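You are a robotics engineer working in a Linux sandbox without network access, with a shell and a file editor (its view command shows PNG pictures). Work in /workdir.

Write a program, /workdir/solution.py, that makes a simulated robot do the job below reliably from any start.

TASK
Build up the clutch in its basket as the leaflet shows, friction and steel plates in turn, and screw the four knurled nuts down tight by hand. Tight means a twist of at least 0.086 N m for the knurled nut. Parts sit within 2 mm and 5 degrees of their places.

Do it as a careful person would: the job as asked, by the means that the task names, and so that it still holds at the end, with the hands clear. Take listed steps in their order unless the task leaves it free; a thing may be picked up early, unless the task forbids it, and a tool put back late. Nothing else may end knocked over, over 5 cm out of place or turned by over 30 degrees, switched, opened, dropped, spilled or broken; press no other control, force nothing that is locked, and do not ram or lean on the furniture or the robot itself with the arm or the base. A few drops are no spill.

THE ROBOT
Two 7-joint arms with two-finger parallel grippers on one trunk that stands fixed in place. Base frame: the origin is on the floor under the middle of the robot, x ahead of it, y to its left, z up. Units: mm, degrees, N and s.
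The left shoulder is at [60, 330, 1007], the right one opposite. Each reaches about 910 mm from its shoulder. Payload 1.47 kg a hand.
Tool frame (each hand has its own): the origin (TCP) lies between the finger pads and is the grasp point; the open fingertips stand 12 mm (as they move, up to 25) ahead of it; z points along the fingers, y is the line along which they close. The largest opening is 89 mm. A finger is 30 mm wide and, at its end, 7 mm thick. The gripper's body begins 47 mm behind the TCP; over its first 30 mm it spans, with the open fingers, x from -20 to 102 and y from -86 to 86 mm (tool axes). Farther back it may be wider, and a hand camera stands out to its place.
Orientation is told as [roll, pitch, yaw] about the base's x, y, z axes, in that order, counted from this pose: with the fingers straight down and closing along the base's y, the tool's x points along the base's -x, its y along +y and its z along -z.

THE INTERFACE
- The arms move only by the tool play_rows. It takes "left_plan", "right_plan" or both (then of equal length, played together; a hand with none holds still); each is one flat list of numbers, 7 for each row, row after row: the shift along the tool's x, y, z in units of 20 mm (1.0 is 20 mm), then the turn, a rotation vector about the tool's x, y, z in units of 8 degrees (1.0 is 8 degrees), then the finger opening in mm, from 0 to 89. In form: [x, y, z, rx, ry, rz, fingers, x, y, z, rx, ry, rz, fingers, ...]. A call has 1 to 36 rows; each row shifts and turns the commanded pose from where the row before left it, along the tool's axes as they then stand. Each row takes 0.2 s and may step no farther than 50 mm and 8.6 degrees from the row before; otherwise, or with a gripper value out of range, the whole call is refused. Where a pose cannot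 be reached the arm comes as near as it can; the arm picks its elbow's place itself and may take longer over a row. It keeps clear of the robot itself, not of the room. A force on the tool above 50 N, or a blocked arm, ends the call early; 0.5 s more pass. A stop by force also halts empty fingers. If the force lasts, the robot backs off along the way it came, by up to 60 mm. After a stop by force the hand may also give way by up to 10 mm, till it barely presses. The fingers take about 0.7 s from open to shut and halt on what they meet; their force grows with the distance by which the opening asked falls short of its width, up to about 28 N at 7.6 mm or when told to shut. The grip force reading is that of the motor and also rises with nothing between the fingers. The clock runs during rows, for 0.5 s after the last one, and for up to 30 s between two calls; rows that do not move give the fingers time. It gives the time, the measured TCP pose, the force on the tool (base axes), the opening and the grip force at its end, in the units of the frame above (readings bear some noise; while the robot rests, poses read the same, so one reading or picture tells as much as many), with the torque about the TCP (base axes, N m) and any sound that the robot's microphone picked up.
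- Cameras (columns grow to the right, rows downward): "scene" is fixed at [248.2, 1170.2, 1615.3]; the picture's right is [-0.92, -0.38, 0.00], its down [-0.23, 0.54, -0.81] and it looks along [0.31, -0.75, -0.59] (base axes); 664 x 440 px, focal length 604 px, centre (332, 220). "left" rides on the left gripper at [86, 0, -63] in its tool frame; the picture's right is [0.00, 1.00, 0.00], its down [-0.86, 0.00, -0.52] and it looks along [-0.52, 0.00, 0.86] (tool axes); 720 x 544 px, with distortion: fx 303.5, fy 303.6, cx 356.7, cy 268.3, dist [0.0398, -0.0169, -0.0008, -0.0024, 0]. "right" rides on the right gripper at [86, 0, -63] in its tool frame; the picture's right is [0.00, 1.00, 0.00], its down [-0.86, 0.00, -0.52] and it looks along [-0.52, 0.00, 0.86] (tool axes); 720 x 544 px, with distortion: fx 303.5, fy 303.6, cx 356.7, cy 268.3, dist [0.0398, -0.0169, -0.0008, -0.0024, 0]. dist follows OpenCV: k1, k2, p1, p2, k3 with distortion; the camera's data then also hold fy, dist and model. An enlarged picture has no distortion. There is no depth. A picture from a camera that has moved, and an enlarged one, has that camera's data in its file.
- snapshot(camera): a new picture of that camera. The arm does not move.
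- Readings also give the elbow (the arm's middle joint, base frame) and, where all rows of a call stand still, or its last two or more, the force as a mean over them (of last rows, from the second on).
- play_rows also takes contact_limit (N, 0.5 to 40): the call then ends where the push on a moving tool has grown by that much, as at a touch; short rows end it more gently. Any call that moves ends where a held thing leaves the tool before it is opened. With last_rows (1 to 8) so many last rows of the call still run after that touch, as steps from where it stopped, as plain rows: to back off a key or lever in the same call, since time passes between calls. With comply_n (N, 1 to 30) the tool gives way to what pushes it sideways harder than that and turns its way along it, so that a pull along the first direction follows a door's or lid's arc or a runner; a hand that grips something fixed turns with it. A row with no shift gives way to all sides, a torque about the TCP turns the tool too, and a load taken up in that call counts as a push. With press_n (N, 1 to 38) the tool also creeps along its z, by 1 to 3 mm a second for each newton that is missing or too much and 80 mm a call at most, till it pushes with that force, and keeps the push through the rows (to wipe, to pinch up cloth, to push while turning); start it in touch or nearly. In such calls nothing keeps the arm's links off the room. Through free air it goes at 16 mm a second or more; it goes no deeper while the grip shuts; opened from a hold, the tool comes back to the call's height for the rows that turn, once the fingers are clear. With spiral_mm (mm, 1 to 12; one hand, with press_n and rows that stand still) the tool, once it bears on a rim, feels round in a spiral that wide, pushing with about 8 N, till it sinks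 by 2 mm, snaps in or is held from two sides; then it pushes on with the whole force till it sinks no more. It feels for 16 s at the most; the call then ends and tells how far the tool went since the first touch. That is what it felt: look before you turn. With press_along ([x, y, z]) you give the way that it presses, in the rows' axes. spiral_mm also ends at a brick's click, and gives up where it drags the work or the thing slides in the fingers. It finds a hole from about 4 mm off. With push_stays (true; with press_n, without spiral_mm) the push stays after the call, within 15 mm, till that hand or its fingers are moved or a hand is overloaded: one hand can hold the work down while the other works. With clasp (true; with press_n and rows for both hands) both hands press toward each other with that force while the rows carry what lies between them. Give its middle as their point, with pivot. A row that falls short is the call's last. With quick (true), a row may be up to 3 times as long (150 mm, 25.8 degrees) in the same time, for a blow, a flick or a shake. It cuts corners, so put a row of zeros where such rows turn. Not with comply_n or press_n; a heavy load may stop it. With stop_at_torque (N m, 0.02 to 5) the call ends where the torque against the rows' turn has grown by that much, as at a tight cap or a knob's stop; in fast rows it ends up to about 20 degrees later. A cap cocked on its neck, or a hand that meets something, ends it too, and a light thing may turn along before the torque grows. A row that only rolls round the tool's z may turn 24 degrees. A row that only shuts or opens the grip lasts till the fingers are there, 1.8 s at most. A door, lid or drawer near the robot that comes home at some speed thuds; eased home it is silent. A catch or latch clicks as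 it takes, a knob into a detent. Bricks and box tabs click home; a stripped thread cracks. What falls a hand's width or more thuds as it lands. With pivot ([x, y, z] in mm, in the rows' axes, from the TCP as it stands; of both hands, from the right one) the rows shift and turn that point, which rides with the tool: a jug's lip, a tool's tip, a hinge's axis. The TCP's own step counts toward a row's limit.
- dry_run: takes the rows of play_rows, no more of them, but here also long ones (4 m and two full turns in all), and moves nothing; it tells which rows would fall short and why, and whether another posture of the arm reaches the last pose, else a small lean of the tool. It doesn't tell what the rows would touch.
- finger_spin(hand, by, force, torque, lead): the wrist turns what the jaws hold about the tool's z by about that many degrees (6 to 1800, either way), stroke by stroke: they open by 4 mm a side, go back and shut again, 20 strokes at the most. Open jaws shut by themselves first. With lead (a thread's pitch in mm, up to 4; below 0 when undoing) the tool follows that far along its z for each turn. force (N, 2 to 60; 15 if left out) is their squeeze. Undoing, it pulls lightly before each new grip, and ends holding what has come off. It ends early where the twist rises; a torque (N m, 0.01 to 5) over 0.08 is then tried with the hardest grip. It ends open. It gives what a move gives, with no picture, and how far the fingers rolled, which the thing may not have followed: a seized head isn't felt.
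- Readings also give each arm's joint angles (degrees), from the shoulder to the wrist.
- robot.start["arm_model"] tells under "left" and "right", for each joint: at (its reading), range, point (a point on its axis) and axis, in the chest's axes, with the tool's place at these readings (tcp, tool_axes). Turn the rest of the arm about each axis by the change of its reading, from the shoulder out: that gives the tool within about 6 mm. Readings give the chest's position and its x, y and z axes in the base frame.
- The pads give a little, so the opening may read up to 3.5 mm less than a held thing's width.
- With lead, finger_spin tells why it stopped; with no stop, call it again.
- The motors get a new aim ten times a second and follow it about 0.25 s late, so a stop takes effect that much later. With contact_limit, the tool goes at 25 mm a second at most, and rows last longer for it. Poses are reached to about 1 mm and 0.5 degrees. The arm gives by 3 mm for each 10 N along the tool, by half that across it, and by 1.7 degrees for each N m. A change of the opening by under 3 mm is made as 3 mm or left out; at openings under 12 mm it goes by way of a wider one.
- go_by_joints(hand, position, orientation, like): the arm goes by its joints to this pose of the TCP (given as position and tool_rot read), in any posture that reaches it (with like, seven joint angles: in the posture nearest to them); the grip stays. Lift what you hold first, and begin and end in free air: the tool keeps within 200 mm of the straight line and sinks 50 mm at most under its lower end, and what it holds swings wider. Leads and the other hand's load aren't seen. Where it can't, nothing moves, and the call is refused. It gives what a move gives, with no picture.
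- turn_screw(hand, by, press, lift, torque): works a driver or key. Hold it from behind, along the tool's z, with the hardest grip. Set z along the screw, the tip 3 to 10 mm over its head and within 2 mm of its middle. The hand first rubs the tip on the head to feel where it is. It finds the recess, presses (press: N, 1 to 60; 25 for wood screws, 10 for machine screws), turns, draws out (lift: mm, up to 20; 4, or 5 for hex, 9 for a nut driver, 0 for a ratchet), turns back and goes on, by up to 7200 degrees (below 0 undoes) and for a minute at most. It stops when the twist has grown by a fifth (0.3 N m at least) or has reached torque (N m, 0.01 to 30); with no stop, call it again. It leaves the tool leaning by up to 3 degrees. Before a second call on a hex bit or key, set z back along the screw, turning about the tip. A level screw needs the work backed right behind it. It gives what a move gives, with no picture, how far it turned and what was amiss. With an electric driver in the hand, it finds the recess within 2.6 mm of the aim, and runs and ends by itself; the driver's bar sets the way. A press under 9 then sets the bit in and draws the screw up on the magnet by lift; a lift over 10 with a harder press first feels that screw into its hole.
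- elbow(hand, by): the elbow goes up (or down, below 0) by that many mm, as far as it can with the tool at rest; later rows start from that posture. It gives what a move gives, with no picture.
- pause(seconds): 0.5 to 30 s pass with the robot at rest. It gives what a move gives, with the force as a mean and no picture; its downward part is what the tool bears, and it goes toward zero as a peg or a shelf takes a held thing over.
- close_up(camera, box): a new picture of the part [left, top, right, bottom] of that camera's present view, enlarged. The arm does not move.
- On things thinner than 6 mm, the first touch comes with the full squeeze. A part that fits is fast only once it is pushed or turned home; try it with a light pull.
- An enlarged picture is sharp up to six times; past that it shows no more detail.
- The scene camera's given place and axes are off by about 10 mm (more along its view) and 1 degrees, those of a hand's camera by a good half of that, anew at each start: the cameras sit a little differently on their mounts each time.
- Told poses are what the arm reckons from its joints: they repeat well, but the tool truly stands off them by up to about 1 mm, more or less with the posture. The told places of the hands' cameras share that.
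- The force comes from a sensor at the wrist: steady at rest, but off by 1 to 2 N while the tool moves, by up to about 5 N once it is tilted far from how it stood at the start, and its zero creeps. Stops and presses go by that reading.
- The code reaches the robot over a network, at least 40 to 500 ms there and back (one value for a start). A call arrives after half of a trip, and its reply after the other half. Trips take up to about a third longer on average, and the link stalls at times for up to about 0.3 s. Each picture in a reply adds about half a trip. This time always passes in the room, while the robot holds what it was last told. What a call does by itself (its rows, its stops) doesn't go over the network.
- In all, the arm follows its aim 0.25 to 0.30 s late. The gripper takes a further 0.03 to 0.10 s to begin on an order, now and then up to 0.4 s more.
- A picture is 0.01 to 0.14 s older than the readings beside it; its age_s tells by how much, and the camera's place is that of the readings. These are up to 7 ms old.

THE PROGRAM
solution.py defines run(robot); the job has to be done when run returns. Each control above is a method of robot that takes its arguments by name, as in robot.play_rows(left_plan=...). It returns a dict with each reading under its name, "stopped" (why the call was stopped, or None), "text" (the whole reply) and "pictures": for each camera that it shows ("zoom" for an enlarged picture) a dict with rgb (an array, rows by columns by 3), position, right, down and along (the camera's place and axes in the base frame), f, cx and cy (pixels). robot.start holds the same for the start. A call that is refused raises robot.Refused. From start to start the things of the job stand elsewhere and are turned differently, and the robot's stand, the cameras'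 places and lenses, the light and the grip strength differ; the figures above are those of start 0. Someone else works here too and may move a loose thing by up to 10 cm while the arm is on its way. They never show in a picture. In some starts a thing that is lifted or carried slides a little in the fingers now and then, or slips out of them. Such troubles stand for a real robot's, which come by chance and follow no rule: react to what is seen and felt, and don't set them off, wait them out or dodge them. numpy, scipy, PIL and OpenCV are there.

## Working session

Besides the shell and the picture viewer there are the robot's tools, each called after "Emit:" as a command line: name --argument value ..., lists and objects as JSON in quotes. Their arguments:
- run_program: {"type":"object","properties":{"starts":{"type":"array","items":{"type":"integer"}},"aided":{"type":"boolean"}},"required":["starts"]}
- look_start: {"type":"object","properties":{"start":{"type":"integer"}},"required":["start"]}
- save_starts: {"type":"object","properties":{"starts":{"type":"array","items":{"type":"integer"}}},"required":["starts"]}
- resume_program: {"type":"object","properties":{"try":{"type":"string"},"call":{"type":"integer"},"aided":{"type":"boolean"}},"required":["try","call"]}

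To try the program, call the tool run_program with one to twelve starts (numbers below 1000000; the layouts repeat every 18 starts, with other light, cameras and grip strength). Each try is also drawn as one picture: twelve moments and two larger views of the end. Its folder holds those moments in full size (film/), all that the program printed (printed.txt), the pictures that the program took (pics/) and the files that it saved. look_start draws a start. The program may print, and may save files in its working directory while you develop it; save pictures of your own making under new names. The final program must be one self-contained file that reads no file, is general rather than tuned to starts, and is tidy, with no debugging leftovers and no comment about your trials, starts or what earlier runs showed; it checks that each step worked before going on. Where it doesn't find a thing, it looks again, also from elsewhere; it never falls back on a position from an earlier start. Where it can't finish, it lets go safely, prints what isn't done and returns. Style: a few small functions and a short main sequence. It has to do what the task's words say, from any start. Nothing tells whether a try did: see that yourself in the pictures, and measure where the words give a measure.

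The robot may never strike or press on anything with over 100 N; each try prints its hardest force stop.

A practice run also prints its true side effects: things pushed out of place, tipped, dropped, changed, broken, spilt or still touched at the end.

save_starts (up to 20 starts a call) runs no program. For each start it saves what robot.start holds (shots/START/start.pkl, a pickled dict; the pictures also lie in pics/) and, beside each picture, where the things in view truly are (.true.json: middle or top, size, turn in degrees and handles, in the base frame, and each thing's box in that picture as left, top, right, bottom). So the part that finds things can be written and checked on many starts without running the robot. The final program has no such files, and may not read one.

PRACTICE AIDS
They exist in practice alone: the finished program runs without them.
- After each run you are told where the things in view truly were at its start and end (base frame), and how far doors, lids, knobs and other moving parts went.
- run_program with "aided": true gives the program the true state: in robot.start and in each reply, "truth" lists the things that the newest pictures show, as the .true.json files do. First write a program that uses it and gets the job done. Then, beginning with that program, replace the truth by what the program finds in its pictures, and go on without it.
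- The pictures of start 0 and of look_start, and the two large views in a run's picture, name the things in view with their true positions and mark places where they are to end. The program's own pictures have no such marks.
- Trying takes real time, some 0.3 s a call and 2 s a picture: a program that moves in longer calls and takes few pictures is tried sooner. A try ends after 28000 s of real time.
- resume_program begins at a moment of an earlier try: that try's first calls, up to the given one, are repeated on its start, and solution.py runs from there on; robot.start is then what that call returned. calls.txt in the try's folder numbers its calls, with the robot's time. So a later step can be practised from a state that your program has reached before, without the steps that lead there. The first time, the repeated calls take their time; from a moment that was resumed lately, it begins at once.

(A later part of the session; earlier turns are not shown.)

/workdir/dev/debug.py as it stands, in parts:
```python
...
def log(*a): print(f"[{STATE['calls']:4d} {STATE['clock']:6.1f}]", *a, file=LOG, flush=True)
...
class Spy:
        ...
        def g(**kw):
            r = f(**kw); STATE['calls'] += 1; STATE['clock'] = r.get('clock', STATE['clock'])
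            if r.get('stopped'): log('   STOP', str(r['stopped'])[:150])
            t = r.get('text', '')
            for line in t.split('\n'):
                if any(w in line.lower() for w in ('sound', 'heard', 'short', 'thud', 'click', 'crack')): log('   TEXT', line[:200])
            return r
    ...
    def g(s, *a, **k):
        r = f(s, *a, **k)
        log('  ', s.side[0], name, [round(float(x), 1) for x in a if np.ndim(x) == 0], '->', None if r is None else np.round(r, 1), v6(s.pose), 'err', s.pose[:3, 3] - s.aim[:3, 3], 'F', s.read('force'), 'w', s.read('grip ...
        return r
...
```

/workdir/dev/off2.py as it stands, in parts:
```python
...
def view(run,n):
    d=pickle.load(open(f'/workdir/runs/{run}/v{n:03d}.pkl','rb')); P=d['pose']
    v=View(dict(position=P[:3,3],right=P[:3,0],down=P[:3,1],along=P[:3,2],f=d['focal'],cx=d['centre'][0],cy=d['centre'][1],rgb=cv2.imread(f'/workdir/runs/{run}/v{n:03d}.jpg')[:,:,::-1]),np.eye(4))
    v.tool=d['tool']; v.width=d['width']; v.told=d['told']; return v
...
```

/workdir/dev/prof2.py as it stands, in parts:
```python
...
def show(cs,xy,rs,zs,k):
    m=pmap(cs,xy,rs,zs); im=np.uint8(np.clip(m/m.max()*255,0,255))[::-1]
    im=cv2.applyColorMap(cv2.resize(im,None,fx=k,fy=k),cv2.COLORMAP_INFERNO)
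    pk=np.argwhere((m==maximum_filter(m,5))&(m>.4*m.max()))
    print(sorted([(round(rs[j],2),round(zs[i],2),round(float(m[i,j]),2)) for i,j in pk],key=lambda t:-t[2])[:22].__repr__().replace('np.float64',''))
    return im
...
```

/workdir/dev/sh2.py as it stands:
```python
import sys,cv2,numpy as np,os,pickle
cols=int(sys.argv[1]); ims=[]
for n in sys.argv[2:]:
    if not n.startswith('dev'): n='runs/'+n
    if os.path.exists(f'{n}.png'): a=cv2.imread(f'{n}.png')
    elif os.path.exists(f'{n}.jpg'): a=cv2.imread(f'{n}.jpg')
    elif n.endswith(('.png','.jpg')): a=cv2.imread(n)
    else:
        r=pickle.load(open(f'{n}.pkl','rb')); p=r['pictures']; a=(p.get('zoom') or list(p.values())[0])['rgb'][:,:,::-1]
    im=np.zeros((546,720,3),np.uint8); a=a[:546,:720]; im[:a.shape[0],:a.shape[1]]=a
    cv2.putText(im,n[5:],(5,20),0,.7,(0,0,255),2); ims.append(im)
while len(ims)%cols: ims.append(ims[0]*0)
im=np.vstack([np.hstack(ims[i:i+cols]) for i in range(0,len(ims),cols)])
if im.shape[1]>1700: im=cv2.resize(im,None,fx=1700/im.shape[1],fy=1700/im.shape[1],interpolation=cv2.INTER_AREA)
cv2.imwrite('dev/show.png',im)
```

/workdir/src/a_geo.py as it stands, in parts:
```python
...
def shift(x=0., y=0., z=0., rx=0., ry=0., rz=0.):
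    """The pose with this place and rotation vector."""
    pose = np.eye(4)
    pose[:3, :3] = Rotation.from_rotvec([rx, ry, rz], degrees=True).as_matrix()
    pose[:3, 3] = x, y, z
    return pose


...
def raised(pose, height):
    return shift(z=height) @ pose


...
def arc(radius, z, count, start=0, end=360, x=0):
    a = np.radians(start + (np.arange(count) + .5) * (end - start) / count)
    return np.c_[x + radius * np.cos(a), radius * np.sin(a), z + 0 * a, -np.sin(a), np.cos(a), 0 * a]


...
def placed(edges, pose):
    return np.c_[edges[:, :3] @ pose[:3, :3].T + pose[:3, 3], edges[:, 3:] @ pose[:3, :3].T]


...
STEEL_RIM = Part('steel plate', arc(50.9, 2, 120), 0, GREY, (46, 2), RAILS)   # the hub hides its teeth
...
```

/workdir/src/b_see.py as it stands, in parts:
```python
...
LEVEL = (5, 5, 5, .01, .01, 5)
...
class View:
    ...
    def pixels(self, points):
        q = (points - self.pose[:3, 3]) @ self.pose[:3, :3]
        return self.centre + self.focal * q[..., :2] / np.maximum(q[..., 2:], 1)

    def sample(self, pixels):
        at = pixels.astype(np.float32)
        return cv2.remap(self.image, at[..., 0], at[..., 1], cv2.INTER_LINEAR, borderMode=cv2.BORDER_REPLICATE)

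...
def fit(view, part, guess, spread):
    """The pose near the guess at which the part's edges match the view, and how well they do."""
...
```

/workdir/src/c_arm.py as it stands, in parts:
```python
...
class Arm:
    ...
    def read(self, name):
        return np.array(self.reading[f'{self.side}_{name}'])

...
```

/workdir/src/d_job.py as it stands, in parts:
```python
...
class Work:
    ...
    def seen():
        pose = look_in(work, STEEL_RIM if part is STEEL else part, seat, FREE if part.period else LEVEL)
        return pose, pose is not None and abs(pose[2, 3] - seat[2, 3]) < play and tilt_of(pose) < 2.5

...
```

View /workdir/dev/show.png

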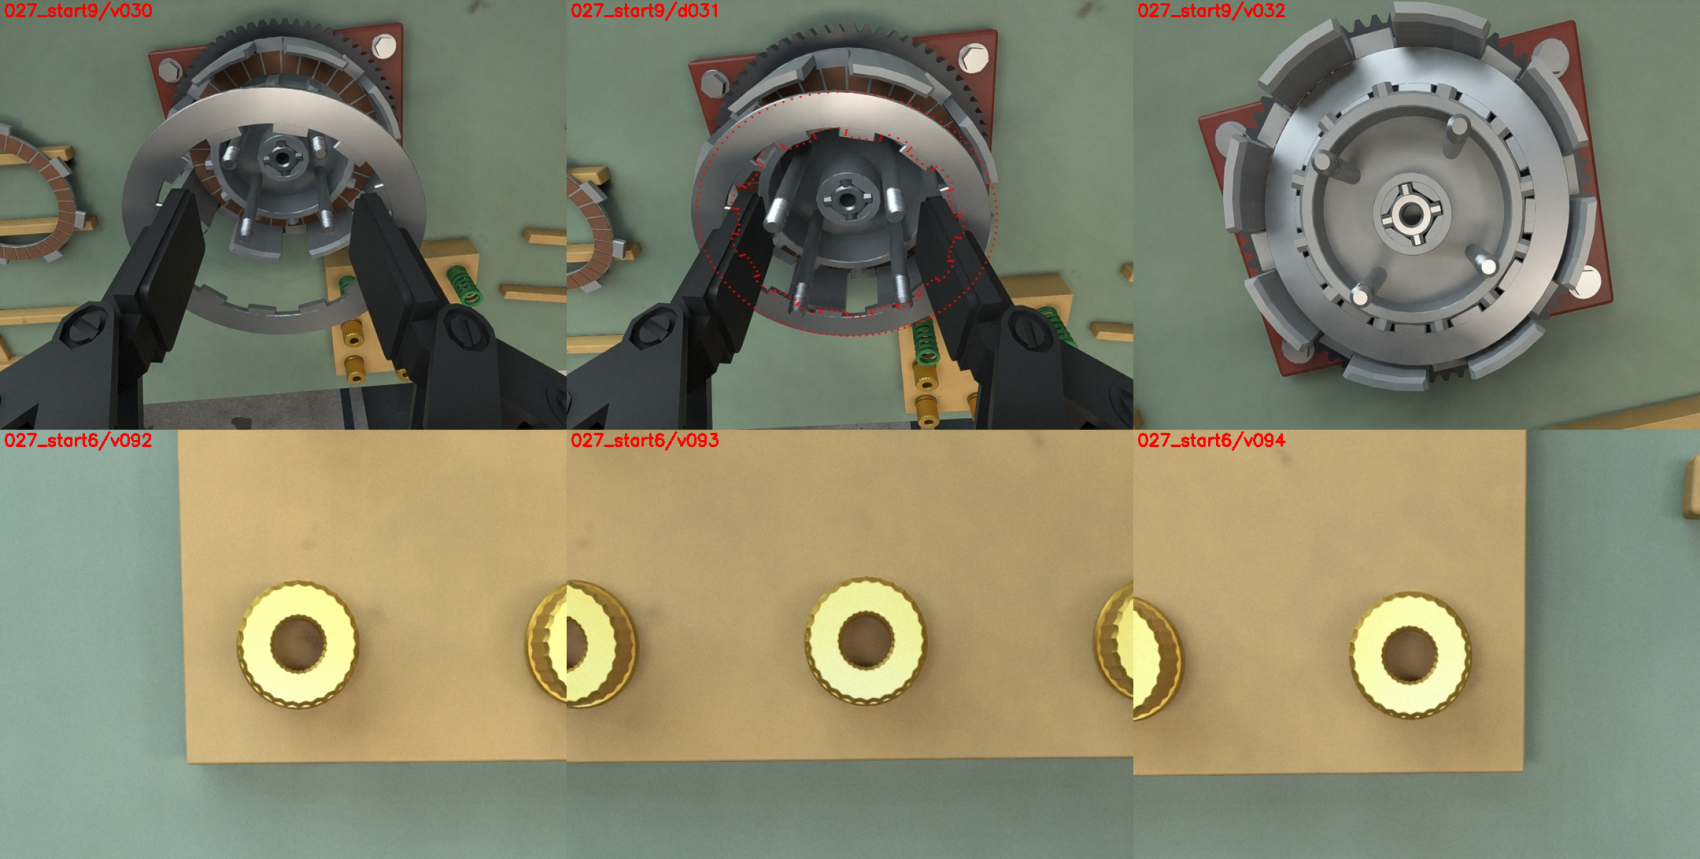

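```bash
cd /workdir; grep -h -n "spot v.* steel plate" runs/02[4-7]_start*/log.txt /dev/null | wc -l; for f in runs/02[4-7]_start*/log.txt; do grep -H -E "== plate|spot v[0-9]+ (steel|friction) plate (\[\] |\[array\(\[ ?7[78][0-9]\.[0-9]* *, +1[456])|TRUTH" $f | sed 's/runs.//; s/.log.txt:/ /' | cut -c1-200; done | grep -v "==" | grep -v "^024" | head -120
```

```text
344
025_start16 [  63  118.0]   TRUTH [('clutch h', [785.0, 159.0, 805.0], 0)]
025_start16 [  79  145.9]   spot v26 friction plate [array([785.14, 158.95, 780.21,  -0.32,   0.13])] off [ 0.11 -0.24  0.37] [0.74]
025_start16 [  80  145.9]   TRUTH [('clutch h', [785.0, 159.0, 805.0], 0), ('friction', [785.0, 159.0, 782.0], 0)]
025_start16 [  96  173.2]   spot v29 steel plate [array([785.52, 159.19, 782.69, -90.85,   0.  ])] off [ 0.49  0.   -0.14] [0.89]
025_start16 [  97  173.2]   TRUTH [('clutch h', [785.0, 159.0, 805.0], 0), ('friction', [785.0, 159.0, 782.0], 0), ('steel pl', [786.0, 159.0, 784.0], 0)]
025_start16 [ 113  202.3]   spot v32 friction plate [array([784.71, 159.24, 785.38,   0.18,   0.05])] off [-0.32  0.04  0.54] [0.68]
025_start16 [ 114  202.3]   TRUTH [('clutch h', [785.0, 159.0, 805.0], 0), ('friction', [785.0, 159.0, 782.0], 0), ('steel pl', [786.0, 159.0, 784.0], 0), ('friction', [785.0, 160.0, 787.0], 0)]
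025_start16 [ 146  259.7]   spot v37 steel plate [array([785.36, 159.36, 788.01, -88.46,   0.  ])] off [0.32 0.17 0.17] [0.89]
025_start16 [ 147  259.7]   TRUTH [('clutch h', [785.0, 159.0, 805.0], 0), ('friction', [785.0, 159.0, 782.0], 0), ('steel pl', [786.0, 159.0, 784.0], 0), ('friction', [785.0, 160.0, 787.0], 0), ('ste
025_start16 [ 163  286.8]   spot v40 friction plate [array([784.92, 159.32, 790.53,   0.09,   0.21])] off [-0.12  0.13  0.69] [0.79]
025_start16 [ 164  286.8]   TRUTH [('clutch h', [785.0, 159.0, 805.0], 0), ('friction', [785.0, 159.0, 782.0], 0), ('steel pl', [786.0, 159.0, 784.0], 0), ('friction', [785.0, 160.0, 787.0], 0), ('ste
025_start16 [ 198  350.1]   spot v45 steel plate [array([785.19, 158.93, 795.39, -90.52,   0.  ])] off [ 0.16 -0.26  2.56] [0.84]
025_start16 [ 199  350.1]   TRUTH [('clutch h', [785.0, 159.0, 805.0], 0), ('friction', [785.0, 159.0, 782.0], 0), ('steel pl', [786.0, 159.0, 784.0], 0), ('friction', [785.0, 160.0, 787.0], 0), ('ste
025_start16 [ 215  381.4]   spot v48 friction plate [array([784.4 , 159.37, 798.19,  -0.35,   2.58])] off [-0.63  0.17  3.36] [0.75]
025_start16 [ 216  381.4]   TRUTH [('clutch h', [785.0, 159.0, 805.0], 0), ('friction', [785.0, 159.0, 782.0], 0), ('steel pl', [786.0, 159.0, 784.0], 0), ('friction', [785.0, 160.0, 787.0], 0), ('ste
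025_start2 [  63  113.7]   TRUTH [('clutch h', [785.0, 159.0, 805.0], 0)]
025_start2 [  82  145.0]   spot v26 friction plate [array([784.14, 159.91, 779.31,  -0.43,   0.07])] off [ 0.03 -0.15  0.58] [0.82]
025_start2 [  83  145.0]   TRUTH [('clutch h', [785.0, 159.0, 805.0], 0), ('friction', [785.0, 159.0, 782.0], 0)]
025_start2 [  99  171.4]   spot v29 steel plate [array([783.89, 159.74, 781.68, 163.53,   0.  ])] off [-0.21 -0.32 -0.04] [0.97]
025_start2 [ 100  171.4]   TRUTH [('clutch h', [785.0, 160.0, 805.0], 0), ('friction', [785.0, 160.0, 782.0], 0), ('steel pl', [785.0, 159.0, 784.0], 0)]
025_start2 [ 118  202.6]   spot v32 friction plate [array([784.52, 160.26, 784.57,  -0.19,   0.25])] off [0.41 0.19 0.85] [0.86]
025_start2 [ 119  202.6]   TRUTH [('clutch h', [785.0, 160.0, 805.0], 0), ('friction', [785.0, 160.0, 782.0], 0), ('steel pl', [785.0, 160.0, 784.0], 0), ('friction', [786.0, 160.0, 787.0], 0)]
025_start2 [ 152  260.3]   spot v37 steel plate [array([784.17, 159.95, 786.93, 128.52,   0.  ])] off [ 0.06 -0.11  0.21] [0.99]
025_start2 [ 153  260.3]   TRUTH [('clutch h', [785.0, 160.0, 805.0], 0), ('friction', [785.0, 160.0, 782.0], 0), ('steel pl', [785.0, 160.0, 784.0], 0), ('friction', [785.0, 160.0, 787.0], 0), ('stee
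025_start2 [ 169  285.9]   spot v40 friction plate [array([783.7 , 160.6 , 789.99,  -0.29,   0.18])] off [-0.41  0.54  1.26] [0.9]
025_start2 [ 170  285.9]   TRUTH [('clutch h', [785.0, 160.0, 805.0], 0), ('friction', [785.0, 160.0, 782.0], 0), ('steel pl', [785.0, 160.0, 784.0], 0), ('friction', [785.0, 160.0, 787.0], 0), ('stee
025_start4 [  63  121.9]   TRUTH [('clutch h', [785.0, 160.0, 805.0], 0)]
025_start4 [  80  153.0]   spot v26 friction plate [array([784.59, 160.6 , 779.51,  -0.01,   0.23])] off [-0.78 -0.37  0.5 ] [0.79]
025_start4 [  81  153.0]   TRUTH [('clutch h', [785.0, 160.0, 805.0], 0), ('friction', [784.0, 160.0, 782.0], 0)]
025_start4 [  97  182.1]   spot v29 steel plate [array([785.05, 160.89, 782.19, 106.  ,   0.  ])] off [-0.32 -0.08  0.17] [0.9]
025_start4 [  98  182.1]   TRUTH [('clutch h', [785.0, 160.0, 805.0], 0), ('friction', [784.0, 159.0, 782.0], 0), ('steel pl', [785.0, 160.0, 784.0], 0)]
025_start4 [ 114  212.3]   spot v32 friction plate [array([785.31, 160.7 , 784.71,  -0.06,   0.09])] off [-0.06 -0.28  0.69] [0.73]
025_start4 [ 115  212.3]   TRUTH [('clutch h', [785.0, 160.0, 805.0], 0), ('friction', [785.0, 159.0, 782.0], 0), ('steel pl', [785.0, 160.0, 784.0], 0), ('friction', [785.0, 159.0, 787.0], 0)]
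025_start4 [ 147  274.0]   spot v37 steel plate [array([785.57, 160.86, 787.47, 113.81,   0.  ])] off [ 0.2  -0.12  0.45] [0.91]
025_start4 [ 148  274.0]   TRUTH [('clutch h', [785.0, 160.0, 805.0], 0), ('friction', [785.0, 159.0, 782.0], 0), ('steel pl', [785.0, 160.0, 784.0], 0), ('friction', [785.0, 160.0, 787.0], 0), ('stee
025_start4 [ 164  302.2]   spot v40 friction plate [array([785.23, 160.75, 790.03,  -0.07,   0.13])] off [-0.14 -0.23  1.01] [0.81]
025_start4 [ 165  302.2]   TRUTH [('clutch h', [785.0, 160.0, 805.0], 0), ('friction', [785.0, 159.0, 782.0], 0), ('steel pl', [785.0, 160.0, 784.0], 0), ('friction', [785.0, 160.0, 787.0], 0), ('stee
025_start4 [ 197  362.8]   spot v45 steel plate [array([785.83, 160.49, 792.44, 112.82,   0.  ])] off [ 0.46 -0.49  0.42] [0.92]
025_start4 [ 198  362.8]   TRUTH [('clutch h', [785.0, 160.0, 805.0], 0), ('friction', [785.0, 159.0, 782.0], 0), ('steel pl', [785.0, 160.0, 784.0], 0), ('friction', [785.0, 160.0, 787.0], 0), ('stee
025_start4 [ 215  394.5]   spot v48 friction plate [array([784.97, 161.32, 795.13,   0.06,   0.14])] off [-0.4   0.34  1.11] [0.83]
025_start4 [ 216  394.5]   TRUTH [('clutch h', [785.0, 160.0, 805.0], 0), ('friction', [785.0, 159.0, 782.0], 0), ('steel pl', [785.0, 160.0, 784.0], 0), ('friction', [785.0, 160.0, 787.0], 0), ('stee
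025_start8 [  66  102.3]   TRUTH [('clutch h', [785.0, 159.0, 805.0], 0)]
025_start8 [  82  124.4]   spot v26 friction plate [array([785.64, 158.15, 779.7 ,   0.03,   0.06])] off [ 0.01  0.12 -0.12] [0.86]
025_start8 [  83  124.4]   TRUTH [('clutch h', [785.0, 159.0, 805.0], 0), ('friction', [785.0, 159.0, 782.0], 0)]
025_start8 [  99  146.3]   spot v29 steel plate [array([785.03, 158.06, 782.28, 163.97,   0.  ])] off [-0.6   0.03 -0.54] [0.96]
025_start8 [ 100  146.3]   TRUTH [('clutch h', [785.0, 159.0, 805.0], 0), ('friction', [785.0, 159.0, 782.0], 0), ('steel pl', [785.0, 159.0, 784.0], 0)]
025_start8 [ 116  169.9]   spot v32 friction plate [array([785.88, 158.47, 784.86,   0.38,   0.14])] off [0.25 0.44 0.04] [0.83]
025_start8 [ 117  169.9]   TRUTH [('clutch h', [785.0, 159.0, 805.0], 0), ('friction', [785.0, 159.0, 782.0], 0), ('steel pl', [785.0, 159.0, 784.0], 0), ('friction', [785.0, 160.0, 787.0], 0)]
025_start8 [ 150  220.9]   spot v37 steel plate [array([785.35, 158.33, 787.76, 164.34,   0.  ])] off [-0.29  0.3  -0.06] [0.98]
025_start8 [ 151  220.9]   TRUTH [('clutch h', [785.0, 159.0, 805.0], 0), ('friction', [785.0, 159.0, 782.0], 0), ('steel pl', [785.0, 159.0, 784.0], 0), ('friction', [785.0, 160.0, 787.0], 0), ('stee
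025_start8 [ 167  242.7]   spot v40 friction plate [array([785.48, 158.29, 790.34,   0.02,   0.07])] off [-0.16  0.26  0.52] [0.92]
025_start8 [ 168  242.7]   TRUTH [('clutch h', [785.0, 159.0, 805.0], 0), ('friction', [785.0, 159.0, 782.0], 0), ('steel pl', [785.0, 159.0, 784.0], 0), ('friction', [785.0, 160.0, 787.0], 0), ('stee
025_start8 [ 200  293.0]   spot v45 steel plate [array([785.82, 158.58, 795.31, 175.61,   0.  ])] off [0.19 0.55 2.49] [0.99]
025_start8 [ 201  293.0]   TRUTH [('clutch h', [785.0, 159.0, 805.0], 0), ('friction', [785.0, 159.0, 782.0], 0), ('steel pl', [785.0, 159.0, 784.0], 0), ('friction', [785.0, 160.0, 787.0], 0), ('stee
025_start8 [ 217  316.6]   spot v48 friction plate [array([785.83, 158.22, 798.36,   0.26,   3.17])] off [0.2  0.19 3.55] [0.91]
025_start8 [ 218  316.6]   TRUTH [('clutch h', [785.0, 159.0, 805.0], 0), ('friction', [785.0, 159.0, 782.0], 0), ('steel pl', [785.0, 159.0, 784.0], 0), ('friction', [785.0, 160.0, 787.0], 0), ('stee
026_start8 [ 176  310.3]   spot v1 steel plate [array([785.55, 158.67, 793.05,   0.06,   0.  ])] off [-0.08  0.64  0.23] [0.98]
026_start8 [ 177  310.3]   TRUTH [('clutch h', [785.0, 159.0, 805.0], 0), ('friction', [785.0, 159.0, 782.0], 0), ('steel pl', [785.0, 159.0, 784.0], 0), ('friction', [785.0, 160.0, 787.0], 0), ('stee
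026_start8 [ 185  327.5]   spot v2 steel plate [array([785.47, 157.9 , 793.11,   0.06,   0.  ])] off [-0.16 -0.13  0.29] [1.0]
026_start8 [ 186  327.5]   TRUTH [('clutch h', [785.0, 159.0, 805.0], 0), ('friction', [785.0, 159.0, 782.0], 0), ('steel pl', [785.0, 159.0, 784.0], 0), ('friction', [785.0, 160.0, 787.0], 0), ('stee
027_start10 [  68  119.0]   TRUTH [('clutch hub', [785.0, 159.0, 805.0], 0)]
027_start10 [  87  149.3]   spot v28 friction plate [array([784.45, 159.16, 780.27,  -0.14,   0.2 ])] off [0.15 0.2  0.15] [0.82]
027_start10 [  88  149.3]   TRUTH [('friction p', [785.0, 159.0, 782.0], 0)]
027_start10 [ 107  178.6]   spot v32 steel plate [array([785.15, 158.48, 782.87,  -0.35,   3.36])] off [ 0.86 -0.48 -0.25] [0.96]
027_start10 [ 114  196.3]   spot v33 steel plate [array([783.89, 158.46, 782.8 ,  -0.38,   3.  ])] off [-0.4  -0.5  -0.31] [0.93]
027_start10 [ 121  213.9]   spot v34 steel plate [array([785.09, 158.61, 783.01,  -0.35,   3.13])] off [ 0.8  -0.34 -0.11] [0.92]
027_start10 [ 128  231.4]   spot v35 steel plate [array([785.23, 158.89, 783.01,  -0.35,   3.69])] off [ 0.94 -0.06 -0.1 ] [0.93]
027_start10 [ 130  233.7]   spot v36 steel plate [array([785.21, 158.71, 783.03,  12.91,   3.69])] off [-0.02 -0.18  0.02] [0.51]
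027_start10 [ 134  240.3]   spot v37 steel plate [array([785.2 , 159.06, 782.96,  -0.33,   3.71])] off [ 0.91  0.1  -0.15] [0.93]
027_start10 [ 141  258.5]   spot v38 steel plate [array([784.65, 159.32, 782.71,  -0.36,   1.24])] off [ 0.36  0.36 -0.4 ] [0.87]
027_start10 [ 142  258.5]   TRUTH [('steel plat', [785.0, 160.0, 784.0], 0)]
027_start10 [ 161  289.9]   spot v42 friction plate [array([784.69, 159.42, 785.29,  -0.42,   0.12])] off [0.4  0.46 0.17] [0.76]
027_start10 [ 162  289.9]   TRUTH [('friction p', [785.0, 160.0, 787.0], 0)]
027_start10 [ 164  292.5]   spot v43 steel plate [] off  [0.26]
027_start10 [ 202  354.4]   spot v50 steel plate [array([785.21, 159.04, 788.34,  -0.34,   3.27])] off [0.92 0.09 0.23] [0.92]
027_start10 [ 209  372.9]   spot v51 steel plate [array([785.36, 159.59, 788.21,  -0.33,   4.15])] off [1.06 0.63 0.09] [0.92]
027_start10 [ 216  391.1]   spot v52 steel plate [array([783.88, 159.4 , 788.06,  -0.36,   3.51])] off [-0.42  0.43 -0.05] [0.94]
027_start10 [ 223  409.3]   spot v53 steel plate [array([783.98, 159.6 , 788.32,  -0.35,   3.45])] off [-0.32  0.64  0.2 ] [0.95]
027_start10 [ 225  411.5]   spot v54 steel plate [array([784.01, 159.61, 788.07, -12.75,   3.45])] off [ 0.02  0.01 -0.25] [0.69]
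027_start10 [ 228  415.5]   spot v55 steel plate [array([783.27, 159.27, 788.35,  -0.34,   3.93])] off [-1.03  0.3   0.24] [0.95]
027_start10 [ 235  433.9]   spot v56 steel plate [array([785.24, 158.65, 788.04,  -0.34,   3.89])] off [ 0.95 -0.3  -0.07] [0.95]
027_start10 [ 242  452.5]   spot v57 steel plate [array([783.53, 158.62, 788.31,  -0.37,   3.53])] off [-0.76 -0.35  0.2 ] [0.95]
027_start10 [ 249  470.8]   spot v58 steel plate [array([783.33, 158.93, 788.03,  -0.36,   3.85])] off [-0.97 -0.03 -0.08] [0.97]
027_start10 [ 251  473.0]   spot v59 steel plate [array([783.89, 158.8 , 788.22,   1.42,   3.84])] off [ 0.57 -0.13  0.14] [0.64]
027_start10 [ 255  480.0]   spot v60 steel plate [array([784.64, 159.03, 788.08,  -0.33,   4.3 ])] off [ 0.34  0.07 -0.04] [0.94]
027_start10 [ 262  498.2]   spot v61 steel plate [array([785.41, 159.21, 788.26,  -0.32,   4.24])] off [1.11 0.26 0.15] [0.96]
027_start10 [ 269  516.7]   spot v62 steel plate [array([785.28, 159.62, 788.27,  -0.34,   3.96])] off [0.98 0.66 0.15] [0.92]
027_start10 [ 276  535.0]   spot v63 steel plate [array([783.86, 158.71, 788.16,  -0.36,   3.75])] off [-0.44 -0.25  0.04] [0.96]
027_start10 [ 278  537.1]   spot v64 steel plate [array([783.86, 158.75, 788.17, -28.24,   3.45])] off [ 0.05 -0.88  0.1 ] [0.74]
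027_start10 [ 282  544.2]   spot v65 steel plate [array([784.9 , 158.77, 788.49,  -0.32,   4.43])] off [ 0.61 -0.19  0.37] [0.96]
027_start10 [ 289  562.6]   spot v66 steel plate [array([783.81, 159.23, 788.23,  -0.37,   3.6 ])] off [-0.49  0.27  0.12] [0.92]
027_start10 [ 296  580.5]   spot v67 steel plate [array([783.51, 159.23, 788.24,  -0.36,   4.13])] off [-0.79  0.27  0.13] [0.92]
027_start10 [ 303  598.4]   spot v68 steel plate [array([783.61, 159.28, 788.33,  -0.36,   4.08])] off [-0.69  0.32  0.21] [0.93]
027_start11 [  66  116.2]   TRUTH [('clutch hub', [785.0, 159.0, 805.0], 0)]
027_start11 [  85  146.6]   spot v28 friction plate [array([784.53, 159.14, 779.4 ,   0.42,   0.22])] off [-0.06  0.45 -0.25] [0.83]
027_start11 [  86  146.6]   TRUTH [('friction p', [785.0, 160.0, 782.0], 0)]
027_start11 [ 105  176.1]   spot v32 steel plate [array([783.48, 158.94, 782.28,   0.06,   4.49])] off [-1.11  0.25 -0.36] [1.0]
027_start11 [ 112  194.7]   spot v33 steel plate [array([783.83, 158.94, 782.19,   0.07,   4.48])] off [-0.75  0.25 -0.45] [0.96]
027_start11 [ 119  212.7]   spot v34 steel plate [array([784.7 , 159.01, 782.21,  -0.03,   2.41])] off [ 0.11  0.32 -0.43] [0.98]
027_start11 [ 120  212.7]   TRUTH [('steel plat', [785.0, 159.0, 784.0], 0)]
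027_start11 [ 139  244.2]   spot v38 friction plate [array([784.47, 158.7 , 785.05,  -0.15,   0.19])] off [-0.12  0.01  0.41] [0.86]
027_start11 [ 140  244.2]   TRUTH [('friction p', [785.0, 159.0, 787.0], 0)]
027_start11 [ 179  310.1]   spot v45 steel plate [array([784.92, 159.04, 787.51,  -0.02,   1.68])] off [ 0.33  0.35 -0.14] [0.95]
027_start11 [ 180  310.1]   TRUTH [('steel plat', [785.0, 160.0, 789.0], 0)]
027_start11 [ 199  340.0]   spot v49 friction plate [array([784.72, 159.04, 790.07,   0.21,   0.18])] off [0.13 0.35 0.42] [0.95]
027_start11 [ 200  340.0]   TRUTH [('friction p', [785.0, 159.0, 792.0], 0)]
027_start11 [ 238  404.3]   spot v56 steel plate [array([783.52, 159.09, 792.67,   0.03,   3.2 ])] off [-1.07  0.4   0.02] [0.99]
027_start11 [ 245  422.7]   spot v57 steel plate [array([784.54, 159.21, 792.72,  -0.02,   1.25])] off [-0.05  0.52  0.07] [0.98]
027_start11 [ 246  422.7]   TRUTH [('steel plat', [785.0, 160.0, 795.0], 0)]
027_start11 [ 265  454.2]   spot v61 friction plate [array([784.36, 158.98, 795.5 ,  -0.06,   0.23])] off [-0.22  0.29  0.86] [0.93]
027_start11 [ 266  454.2]   TRUTH [('friction p', [785.0, 159.0, 797.0], 0)]
027_start11 [ 286  484.3]   TRUTH [('clutch lif', [785.0, 159.0, 795.0], 0)]
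027_start11 [ 326  550.9]   TRUTH [('pressure p', [785.0, 159.0, 810.0], 0)]
027_start11 [ 351  585.6]   TRUTH [('clutch spr', [802.0, 141.0, 816.0], 0)]
027_start11 [ 375  617.7]   TRUTH [('clutch spr', [768.0, 177.0, 816.0], 0)]
027_start11 [ 400  651.8]   TRUTH [('clutch spr', [803.0, 176.0, 816.0], 0)]
027_start11 [ 425  685.6]   TRUTH [('clutch spr', [767.0, 141.0, 816.0], 0)]
027_start5 [  66  101.6]   TRUTH [('clutch hub', [785.0, 160.0, 805.0], 0)]
027_start5 [  85  126.5]   spot v28 friction plate [array([785.53, 161.5 , 777.46,   0.59,   0.11])] off [-0.16 -0.36 -0.26] [0.82]
027_start5 [  86  126.5]   TRUTH [('friction p', [785.0, 160.0, 782.0], 0)]
```

```bash
cd /workdir; python3 dev/sh2.py 3 027_start9/v029 027_start9/v033 027_start9/v036 027_start9/d035 027_start9/d037 027_start9/v038; grep -B8 -A3 "TROUBLE" runs/027_start7/log.txt | head -40 | cut -c1-220
```

```text
[ 121  187.6]    STOP stopped in row 7 (left hand): the force on the tool changed by as much as was asked; the commanded pose now lies on the row's line, as far along as th
[ 121  187.6]    l lower [31.5] -> 8.6 [784.9 158.2 808.1  -0.2   9.1] err [-0.24 -0.9   0.05] F [-0.1 -0.3  0.6] w 83.0 0.6
[ 123  195.4]    l jaws [83.0] -> 83.3 [784.9 158.2 807.8  -0.1   9.4] err [0. 0. 0.] F [-5.  -0.3  4.1] w 83.3 1.8
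[ 126  198.6]   spot v35 steel plate [array([785.52, 159.13, 783.47,  -0.29,   5.53])] off [ 0.57  0.14 -0.06] [0.95]
[ 128  200.3]   spot v36 steel plate [array([785.77, 159.07, 783.33,  10.74,   5.53])] off [ 0.26 -0.05 -0.11] [0.53]
[ 129  202.5]    l settle [1.0] -> None [783.6 159.  835.4   3.    8.2] err [-0.02  0.02 -0.18] F [-0.1  0.  -0.3] w 43.5 0.0
[ 130  204.2]    STOP stopped in row 6 (left hand): the force on the tool changed by as much as was asked; the commanded pose now lies on the row's line, as far along as th
[ 130  204.2]    l lower [33.0] -> 16.4 [784.1 159.4 819.    3.    8.2] err [ 0.5   0.44 -0.06] F [-0.9  0.6  0.5] w 43.5 0.1
[ 130  204.2] !! TROUBLE the fingers met something above the steel plate
[ 132  206.4]   spot v37 steel plate [array([784.71, 159.67, 783.28,  -0.27,   2.49])] off [-0.24  0.68 -0.25] [0.97]
[ 133  206.4]   TRUTH [('steel plat', [785.0, 160.0, 784.0], 0)]
[ 133  206.4] == plate 3 (friction plate) real 330
--
[ 497  803.8]    l jaws [22.0] -> 22.1 [797.8 147.9 855.7 -56.7  18. ] err [-0.3  -0.12 -0.38] F [ 0.3 -0.5 -0.8] w 22.1 0.0
[ 497  803.8]    twist_held 0.012
[ 498  810.4]    turn_nut [802.25 141.77 832.61] F [ 0.4 -2.4 -0.2] M [ 0.02  0.03 -0.01] w 16.0 err [-0.25 -0.28 -0.19]
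[ 499  811.8]    l jaws [22.0] -> 22.1 [797.9 148.1 855.6 -56.5  17.8] err [-0.25  0.02 -0.19] F [ 0.6 -0.5 -0.7] w 22.1 0.1
[ 499  811.8]    twist_held 0.02
[ 500  818.5]    turn_nut [802.25 141.77 832.37] F [-1.6 -0.5 -0.8] M [-0.11  0.11 -0.02] w 16.0 err [-0.25 -0.3  -0.08]
[ 501  819.9]    l jaws [22.0] -> 22.1 [797.9 147.8 855.5 -56.5  18.3] err [-0.25 -0.3  -0.08] F [ 0.2 -0.4 -0.4] w 22.1 0.1
[ 501  819.9]    twist_held -0.009
[ 501  819.9] !! TROUBLE a nut does not come tight
[ 502  823.7] end real 1576
```

View /workdir/dev/show.png

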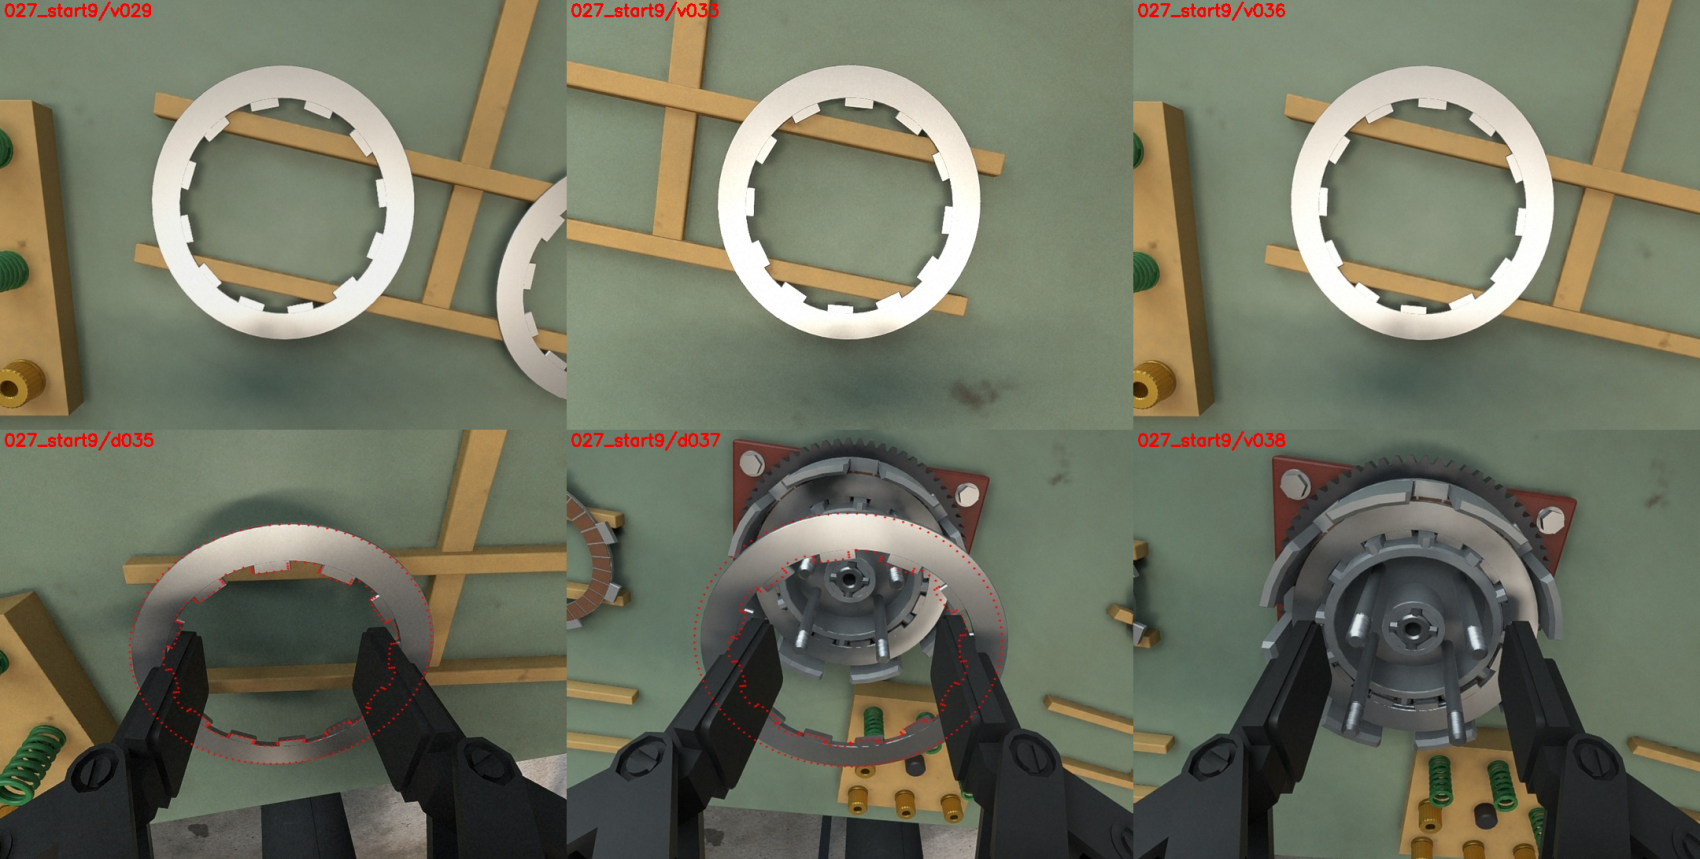

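```bash
cd /workdir; cat > dev/o6.py <<'EOF'
exec(open('/workdir/dev/off2.py').read())
import sys
rows=[]
for f in sorted(glob.glob('/workdir/runs/02[5-7]_start*/log.txt')):
    run=f.split('/')[-2]; last=None; seen=set()
    for l in open(f):
        m=re.search(r'== plate (\d)',l)
        if m: k=int(m[1])
        m=re.search(r'spot v(\d+) (steel|friction) plate \[array\(\[(.*?)\]\).*off \[(.*?)\]',l)
        if m:
            p=np.array(eval(m[3])); 
            if abs(p[0]-785)<9 and abs(p[1]-160)<12 and run[:3]!='026' and k not in seen:
                seen.add(k); off=np.array([float(x) for x in m[4].split()])
                rows.append((run,int(m[1]),m[2],k,p[:3]-off,p[3]))
rows.append(('027_start9',32,'steel',2,np.array([784.9,158.8,782.7]),0))
pickle.dump(rows,open('/workdir/dev/seats.pkl','wb'))
def col(v,r,z,pose):
    ring=v.pixels(placed(arc(r,z,60),pose)[None,:,:3]); return np.median((v.sample(ring)[0]/16)**2,axis=0)
for run,n,kind,k,s,yaw in rows:
    v=view(run,n); seat=shift(*s,rz=yaw if kind=='friction' else 0)
    c=col(v,46,2,seat); h=cv2.cvtColor(c[None,None]/255,cv2.COLOR_RGB2HSV)[0,0]
    hub=shift(*s[:2],s[2]-4.4-[0,3,5,8,10,13,15][k-1]); g=col(v,34,21.4,hub)
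    out=''
    if kind=='steel':
        out=[(round(p[2,3]-s[2],1),round(sc,2)) for p,sc in (fit(v,STEEL_RIM,raised(seat,u),LEVEL) for u in (0,3,6))]
    print(run,n,kind[:2],k,c.round(),h.round(2),'rel',round(float(np.log(c[0]/c[2])-np.log(g[0]/g[2])),2),out)
EOF
python3 dev/o6.py | sed 's/np.float64//g' | sort -k3,3 -s
```

```text
025_start16 26 fr 1 [110.  76.  57.] [21.84  0.48  0.43] rel 0.67 
025_start16 32 fr 3 [106.  73.  57.] [20.17  0.47  0.42] rel 0.64 
025_start16 40 fr 5 [114.  81.  62.] [22.67  0.46  0.45] rel 0.63 
025_start16 48 fr 7 [109.  76.  59.] [20.41  0.45  0.43] rel 0.61 
025_start2 26 fr 1 [112.  82.  61.] [25.16  0.45  0.44] rel 0.62 
025_start2 32 fr 3 [113.  78.  58.] [22.37  0.49  0.44] rel 0.69 
025_start2 40 fr 5 [121.  88.  66.] [24.25  0.45  0.47] rel 0.63 
025_start4 26 fr 1 [101.  73.  57.] [21.24  0.43  0.4 ] rel 0.66 
025_start4 32 fr 3 [102.  75.  59.] [22.29  0.42  0.4 ] rel 0.63 
025_start4 40 fr 5 [107.  81.  65.] [23.75  0.39  0.42] rel 0.59 
025_start4 48 fr 7 [119.  88.  70.] [22.    0.41  0.47] rel 0.62 
025_start8 26 fr 1 [84. 59. 44.] [22.58  0.48  0.33] rel 0.72 
025_start8 32 fr 3 [84. 60. 47.] [20.36  0.44  0.33] rel 0.66 
025_start8 40 fr 5 [91. 65. 52.] [20.44  0.43  0.35] rel 0.63 
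025_start8 48 fr 7 [97. 70. 56.] [20.94  0.42  0.38] rel 0.62 
027_start10 28 fr 1 [94. 66. 49.] [23.1   0.48  0.37] rel 0.69 
027_start10 42 fr 3 [86. 62. 46.] [23.7   0.47  0.34] rel 0.67 
027_start11 28 fr 1 [76. 56. 44.] [22.11  0.43  0.3 ] rel 0.66 
027_start11 38 fr 3 [78. 56. 44.] [21.06  0.44  0.31] rel 0.69 
027_start11 49 fr 5 [88. 66. 53.] [21.64  0.39  0.34] rel 0.6 
027_start11 61 fr 7 [105.  77.  64.] [19.7   0.4   0.41] rel 0.61 
027_start5 28 fr 1 [72. 53. 44.] [18.22  0.39  0.28] rel 0.64 
027_start5 38 fr 3 [76. 58. 48.] [21.73  0.37  0.3 ] rel 0.62 
027_start5 50 fr 5 [91. 70. 57.] [21.53  0.37  0.36] rel 0.61 
027_start5 63 fr 7 [100.  75.  62.] [20.2   0.38  0.39] rel 0.62 
027_start6 28 fr 1 [81. 59. 46.] [22.86  0.44  0.32] rel 0.67 
027_start6 36 fr 3 [91. 68. 54.] [23.05  0.41  0.36] rel 0.63 
027_start6 47 fr 5 [92. 71. 56.] [24.99  0.4   0.36] rel 0.61 
027_start6 59 fr 7 [94. 72. 57.] [22.99  0.39  0.37] rel 0.61 
027_start7 28 fr 1 [78. 57. 43.] [24.17  0.45  0.3 ] rel 0.65 
027_start7 41 fr 3 [81. 60. 45.] [24.53  0.44  0.32] rel 0.63 
027_start7 53 fr 5 [92. 67. 51.] [24.3   0.45  0.36] rel 0.65 
027_start7 64 fr 7 [104.  76.  57.] [23.46  0.45  0.41] rel 0.65 
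027_start9 28 fr 1 [91. 64. 46.] [23.76  0.49  0.36] rel 0.65 
025_start16 29 st 2 [180. 180. 181.] [223.8    0.01   0.71] rel 0.0 [((-0.1), np.float32(0.89)), ((-0.1), np.float32(0.88)), ((-0.1), np.float32(0.89))]
025_start16 37 st 4 [177. 177. 178.] [238.91   0.01   0.7 ] rel 0.0 [((0.2), np.float32(0.88)), ((0.2), np.float32(0.88)), ((0.2), np.float32(0.88))]
025_start16 45 st 6 [153. 155. 159.] [219.66   0.04   0.62] rel -0.02 [((2.6), np.float32(0.84)), ((2.6), np.float32(0.84)), ((2.6), np.float32(0.84))]
025_start2 29 st 2 [212. 218. 214.] [142.42   0.03   0.85] rel 0.01 [((-0.1), np.float32(0.98)), ((-0.1), np.float32(0.98)), ((-0.1), np.float32(0.98))]
025_start2 37 st 4 [178. 183. 179.] [136.11   0.03   0.72] rel 0.0 [((0.2), np.float32(0.99)), ((0.2), np.float32(0.99)), ((0.2), np.float32(0.99))]
025_start4 29 st 2 [191. 196. 206.] [218.87   0.08   0.81] rel 0.0 [((0.2), np.float32(0.92)), ((0.2), np.float32(0.91)), ((0.2), np.float32(0.91))]
025_start4 37 st 4 [187. 192. 202.] [220.46   0.08   0.79] rel 0.0 [((0.5), np.float32(0.92)), ((0.5), np.float32(0.92)), ((0.5), np.float32(0.92))]
025_start4 45 st 6 [190. 196. 206.] [215.97   0.08   0.81] rel 0.0 [((0.4), np.float32(0.9)), ((0.4), np.float32(0.9)), ((0.4), np.float32(0.91))]
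025_start8 29 st 2 [153. 156. 160.] [214.1    0.05   0.63] rel 0.02 [((-0.5), np.float32(0.96)), ((-0.5), np.float32(0.96)), ((-0.5), np.float32(0.96))]
025_start8 37 st 4 [154. 158. 164.] [217.93   0.06   0.64] rel 0.01 [((-0.1), np.float32(0.98)), ((-0.1), np.float32(0.98)), ((-0.1), np.float32(0.98))]
025_start8 45 st 6 [152. 162. 171.] [208.78   0.11   0.67] rel -0.05 [((2.5), np.float32(0.99)), ((2.5), np.float32(0.99)), ((2.5), np.float32(0.99))]
027_start10 32 st 2 [147. 148. 146.] [88.58  0.01  0.58] rel 0.05 [((-0.3), np.float32(0.95)), ((-0.3), np.float32(0.95)), ((-0.3), np.float32(0.95))]
027_start10 50 st 4 [136. 138. 137.] [174.21   0.01   0.54] rel 0.03 [((0.1), np.float32(0.93)), ((0.1), np.float32(0.93)), ((0.1), np.float32(0.93))]
027_start11 32 st 2 [137. 143. 149.] [209.9    0.08   0.59] rel 0.03 [((-0.4), np.float32(1.0)), ((-0.4), np.float32(1.0)), ((-0.4), np.float32(1.0))]
027_start11 45 st 4 [140. 145. 151.] [214.86   0.08   0.59] rel 0.03 [((-0.2), np.float32(0.98)), ((-0.2), np.float32(0.98)), ((-0.2), np.float32(0.98))]
027_start11 56 st 6 [140. 145. 154.] [218.89   0.09   0.6 ] rel 0.02 [((0.0), np.float32(0.99)), ((0.0), np.float32(0.99)), ((0.0), np.float32(0.99))]
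027_start5 32 st 2 [120. 125. 134.] [218.17   0.11   0.53] rel 0.03 [((-0.7), np.float32(0.95)), ((-0.7), np.float32(0.95)), ((-0.7), np.float32(0.95))]
027_start5 45 st 4 [130. 136. 143.] [212.04   0.1    0.56] rel 0.05 [((-0.4), np.float32(0.91)), ((-0.4), np.float32(0.92)), ((-0.4), np.float32(0.9))]
027_start5 57 st 6 [125. 136. 148.] [210.2    0.16   0.58] rel -0.01 [((2.3), np.float32(0.97)), ((2.3), np.float32(0.97)), ((2.3), np.float32(0.97))]
027_start6 32 st 2 [144. 153. 156.] [195.56   0.08   0.61] rel 0.02 [((-0.0), np.float32(0.95)), ((-0.0), np.float32(0.95)), ((-0.0), np.float32(0.95))]
027_start6 43 st 4 [149. 156. 162.] [205.36   0.08   0.64] rel 0.01 [((-0.2), np.float32(0.96)), ((-0.2), np.float32(0.96)), ((-0.2), np.float32(0.96))]
027_start6 54 st 6 [139. 149. 159.] [208.89   0.12   0.62] rel -0.03 [((3.0), np.float32(0.92)), ((3.0), np.float32(0.92)), ((3.0), np.float32(0.92))]
027_start7 32 st 2 [126. 130. 132.] [204.42   0.05   0.52] rel 0.0 [((7.3), np.float32(0.9)), ((7.3), np.float32(0.89)), ((7.5), np.float32(0.84))]
027_start7 49 st 4 [118. 120. 123.] [211.     0.04   0.48] rel 0.01 [((-0.0), np.float32(0.94)), ((-0.0), np.float32(0.95)), ((0.7), np.float32(0.86))]
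027_start7 60 st 6 [114. 120. 123.] [201.63   0.07   0.48] rel -0.02 [((0.2), np.float32(0.96)), ((0.2), np.float32(0.96)), ((0.2), np.float32(0.96))]
027_start9 39 st 2 [164. 172. 171.] [171.35   0.04   0.67] rel -0.06 [((8.3), np.float32(0.59)), ((8.3), np.float32(0.58)), ((8.3), np.float32(0.58))]
027_start9 32 st 2 [145. 152. 152.] [174.8    0.05   0.6 ] rel -0.07 [((7.0), np.float32(0.72)), ((7.0), np.float32(0.72)), ((7.0), np.float32(0.72))]
```

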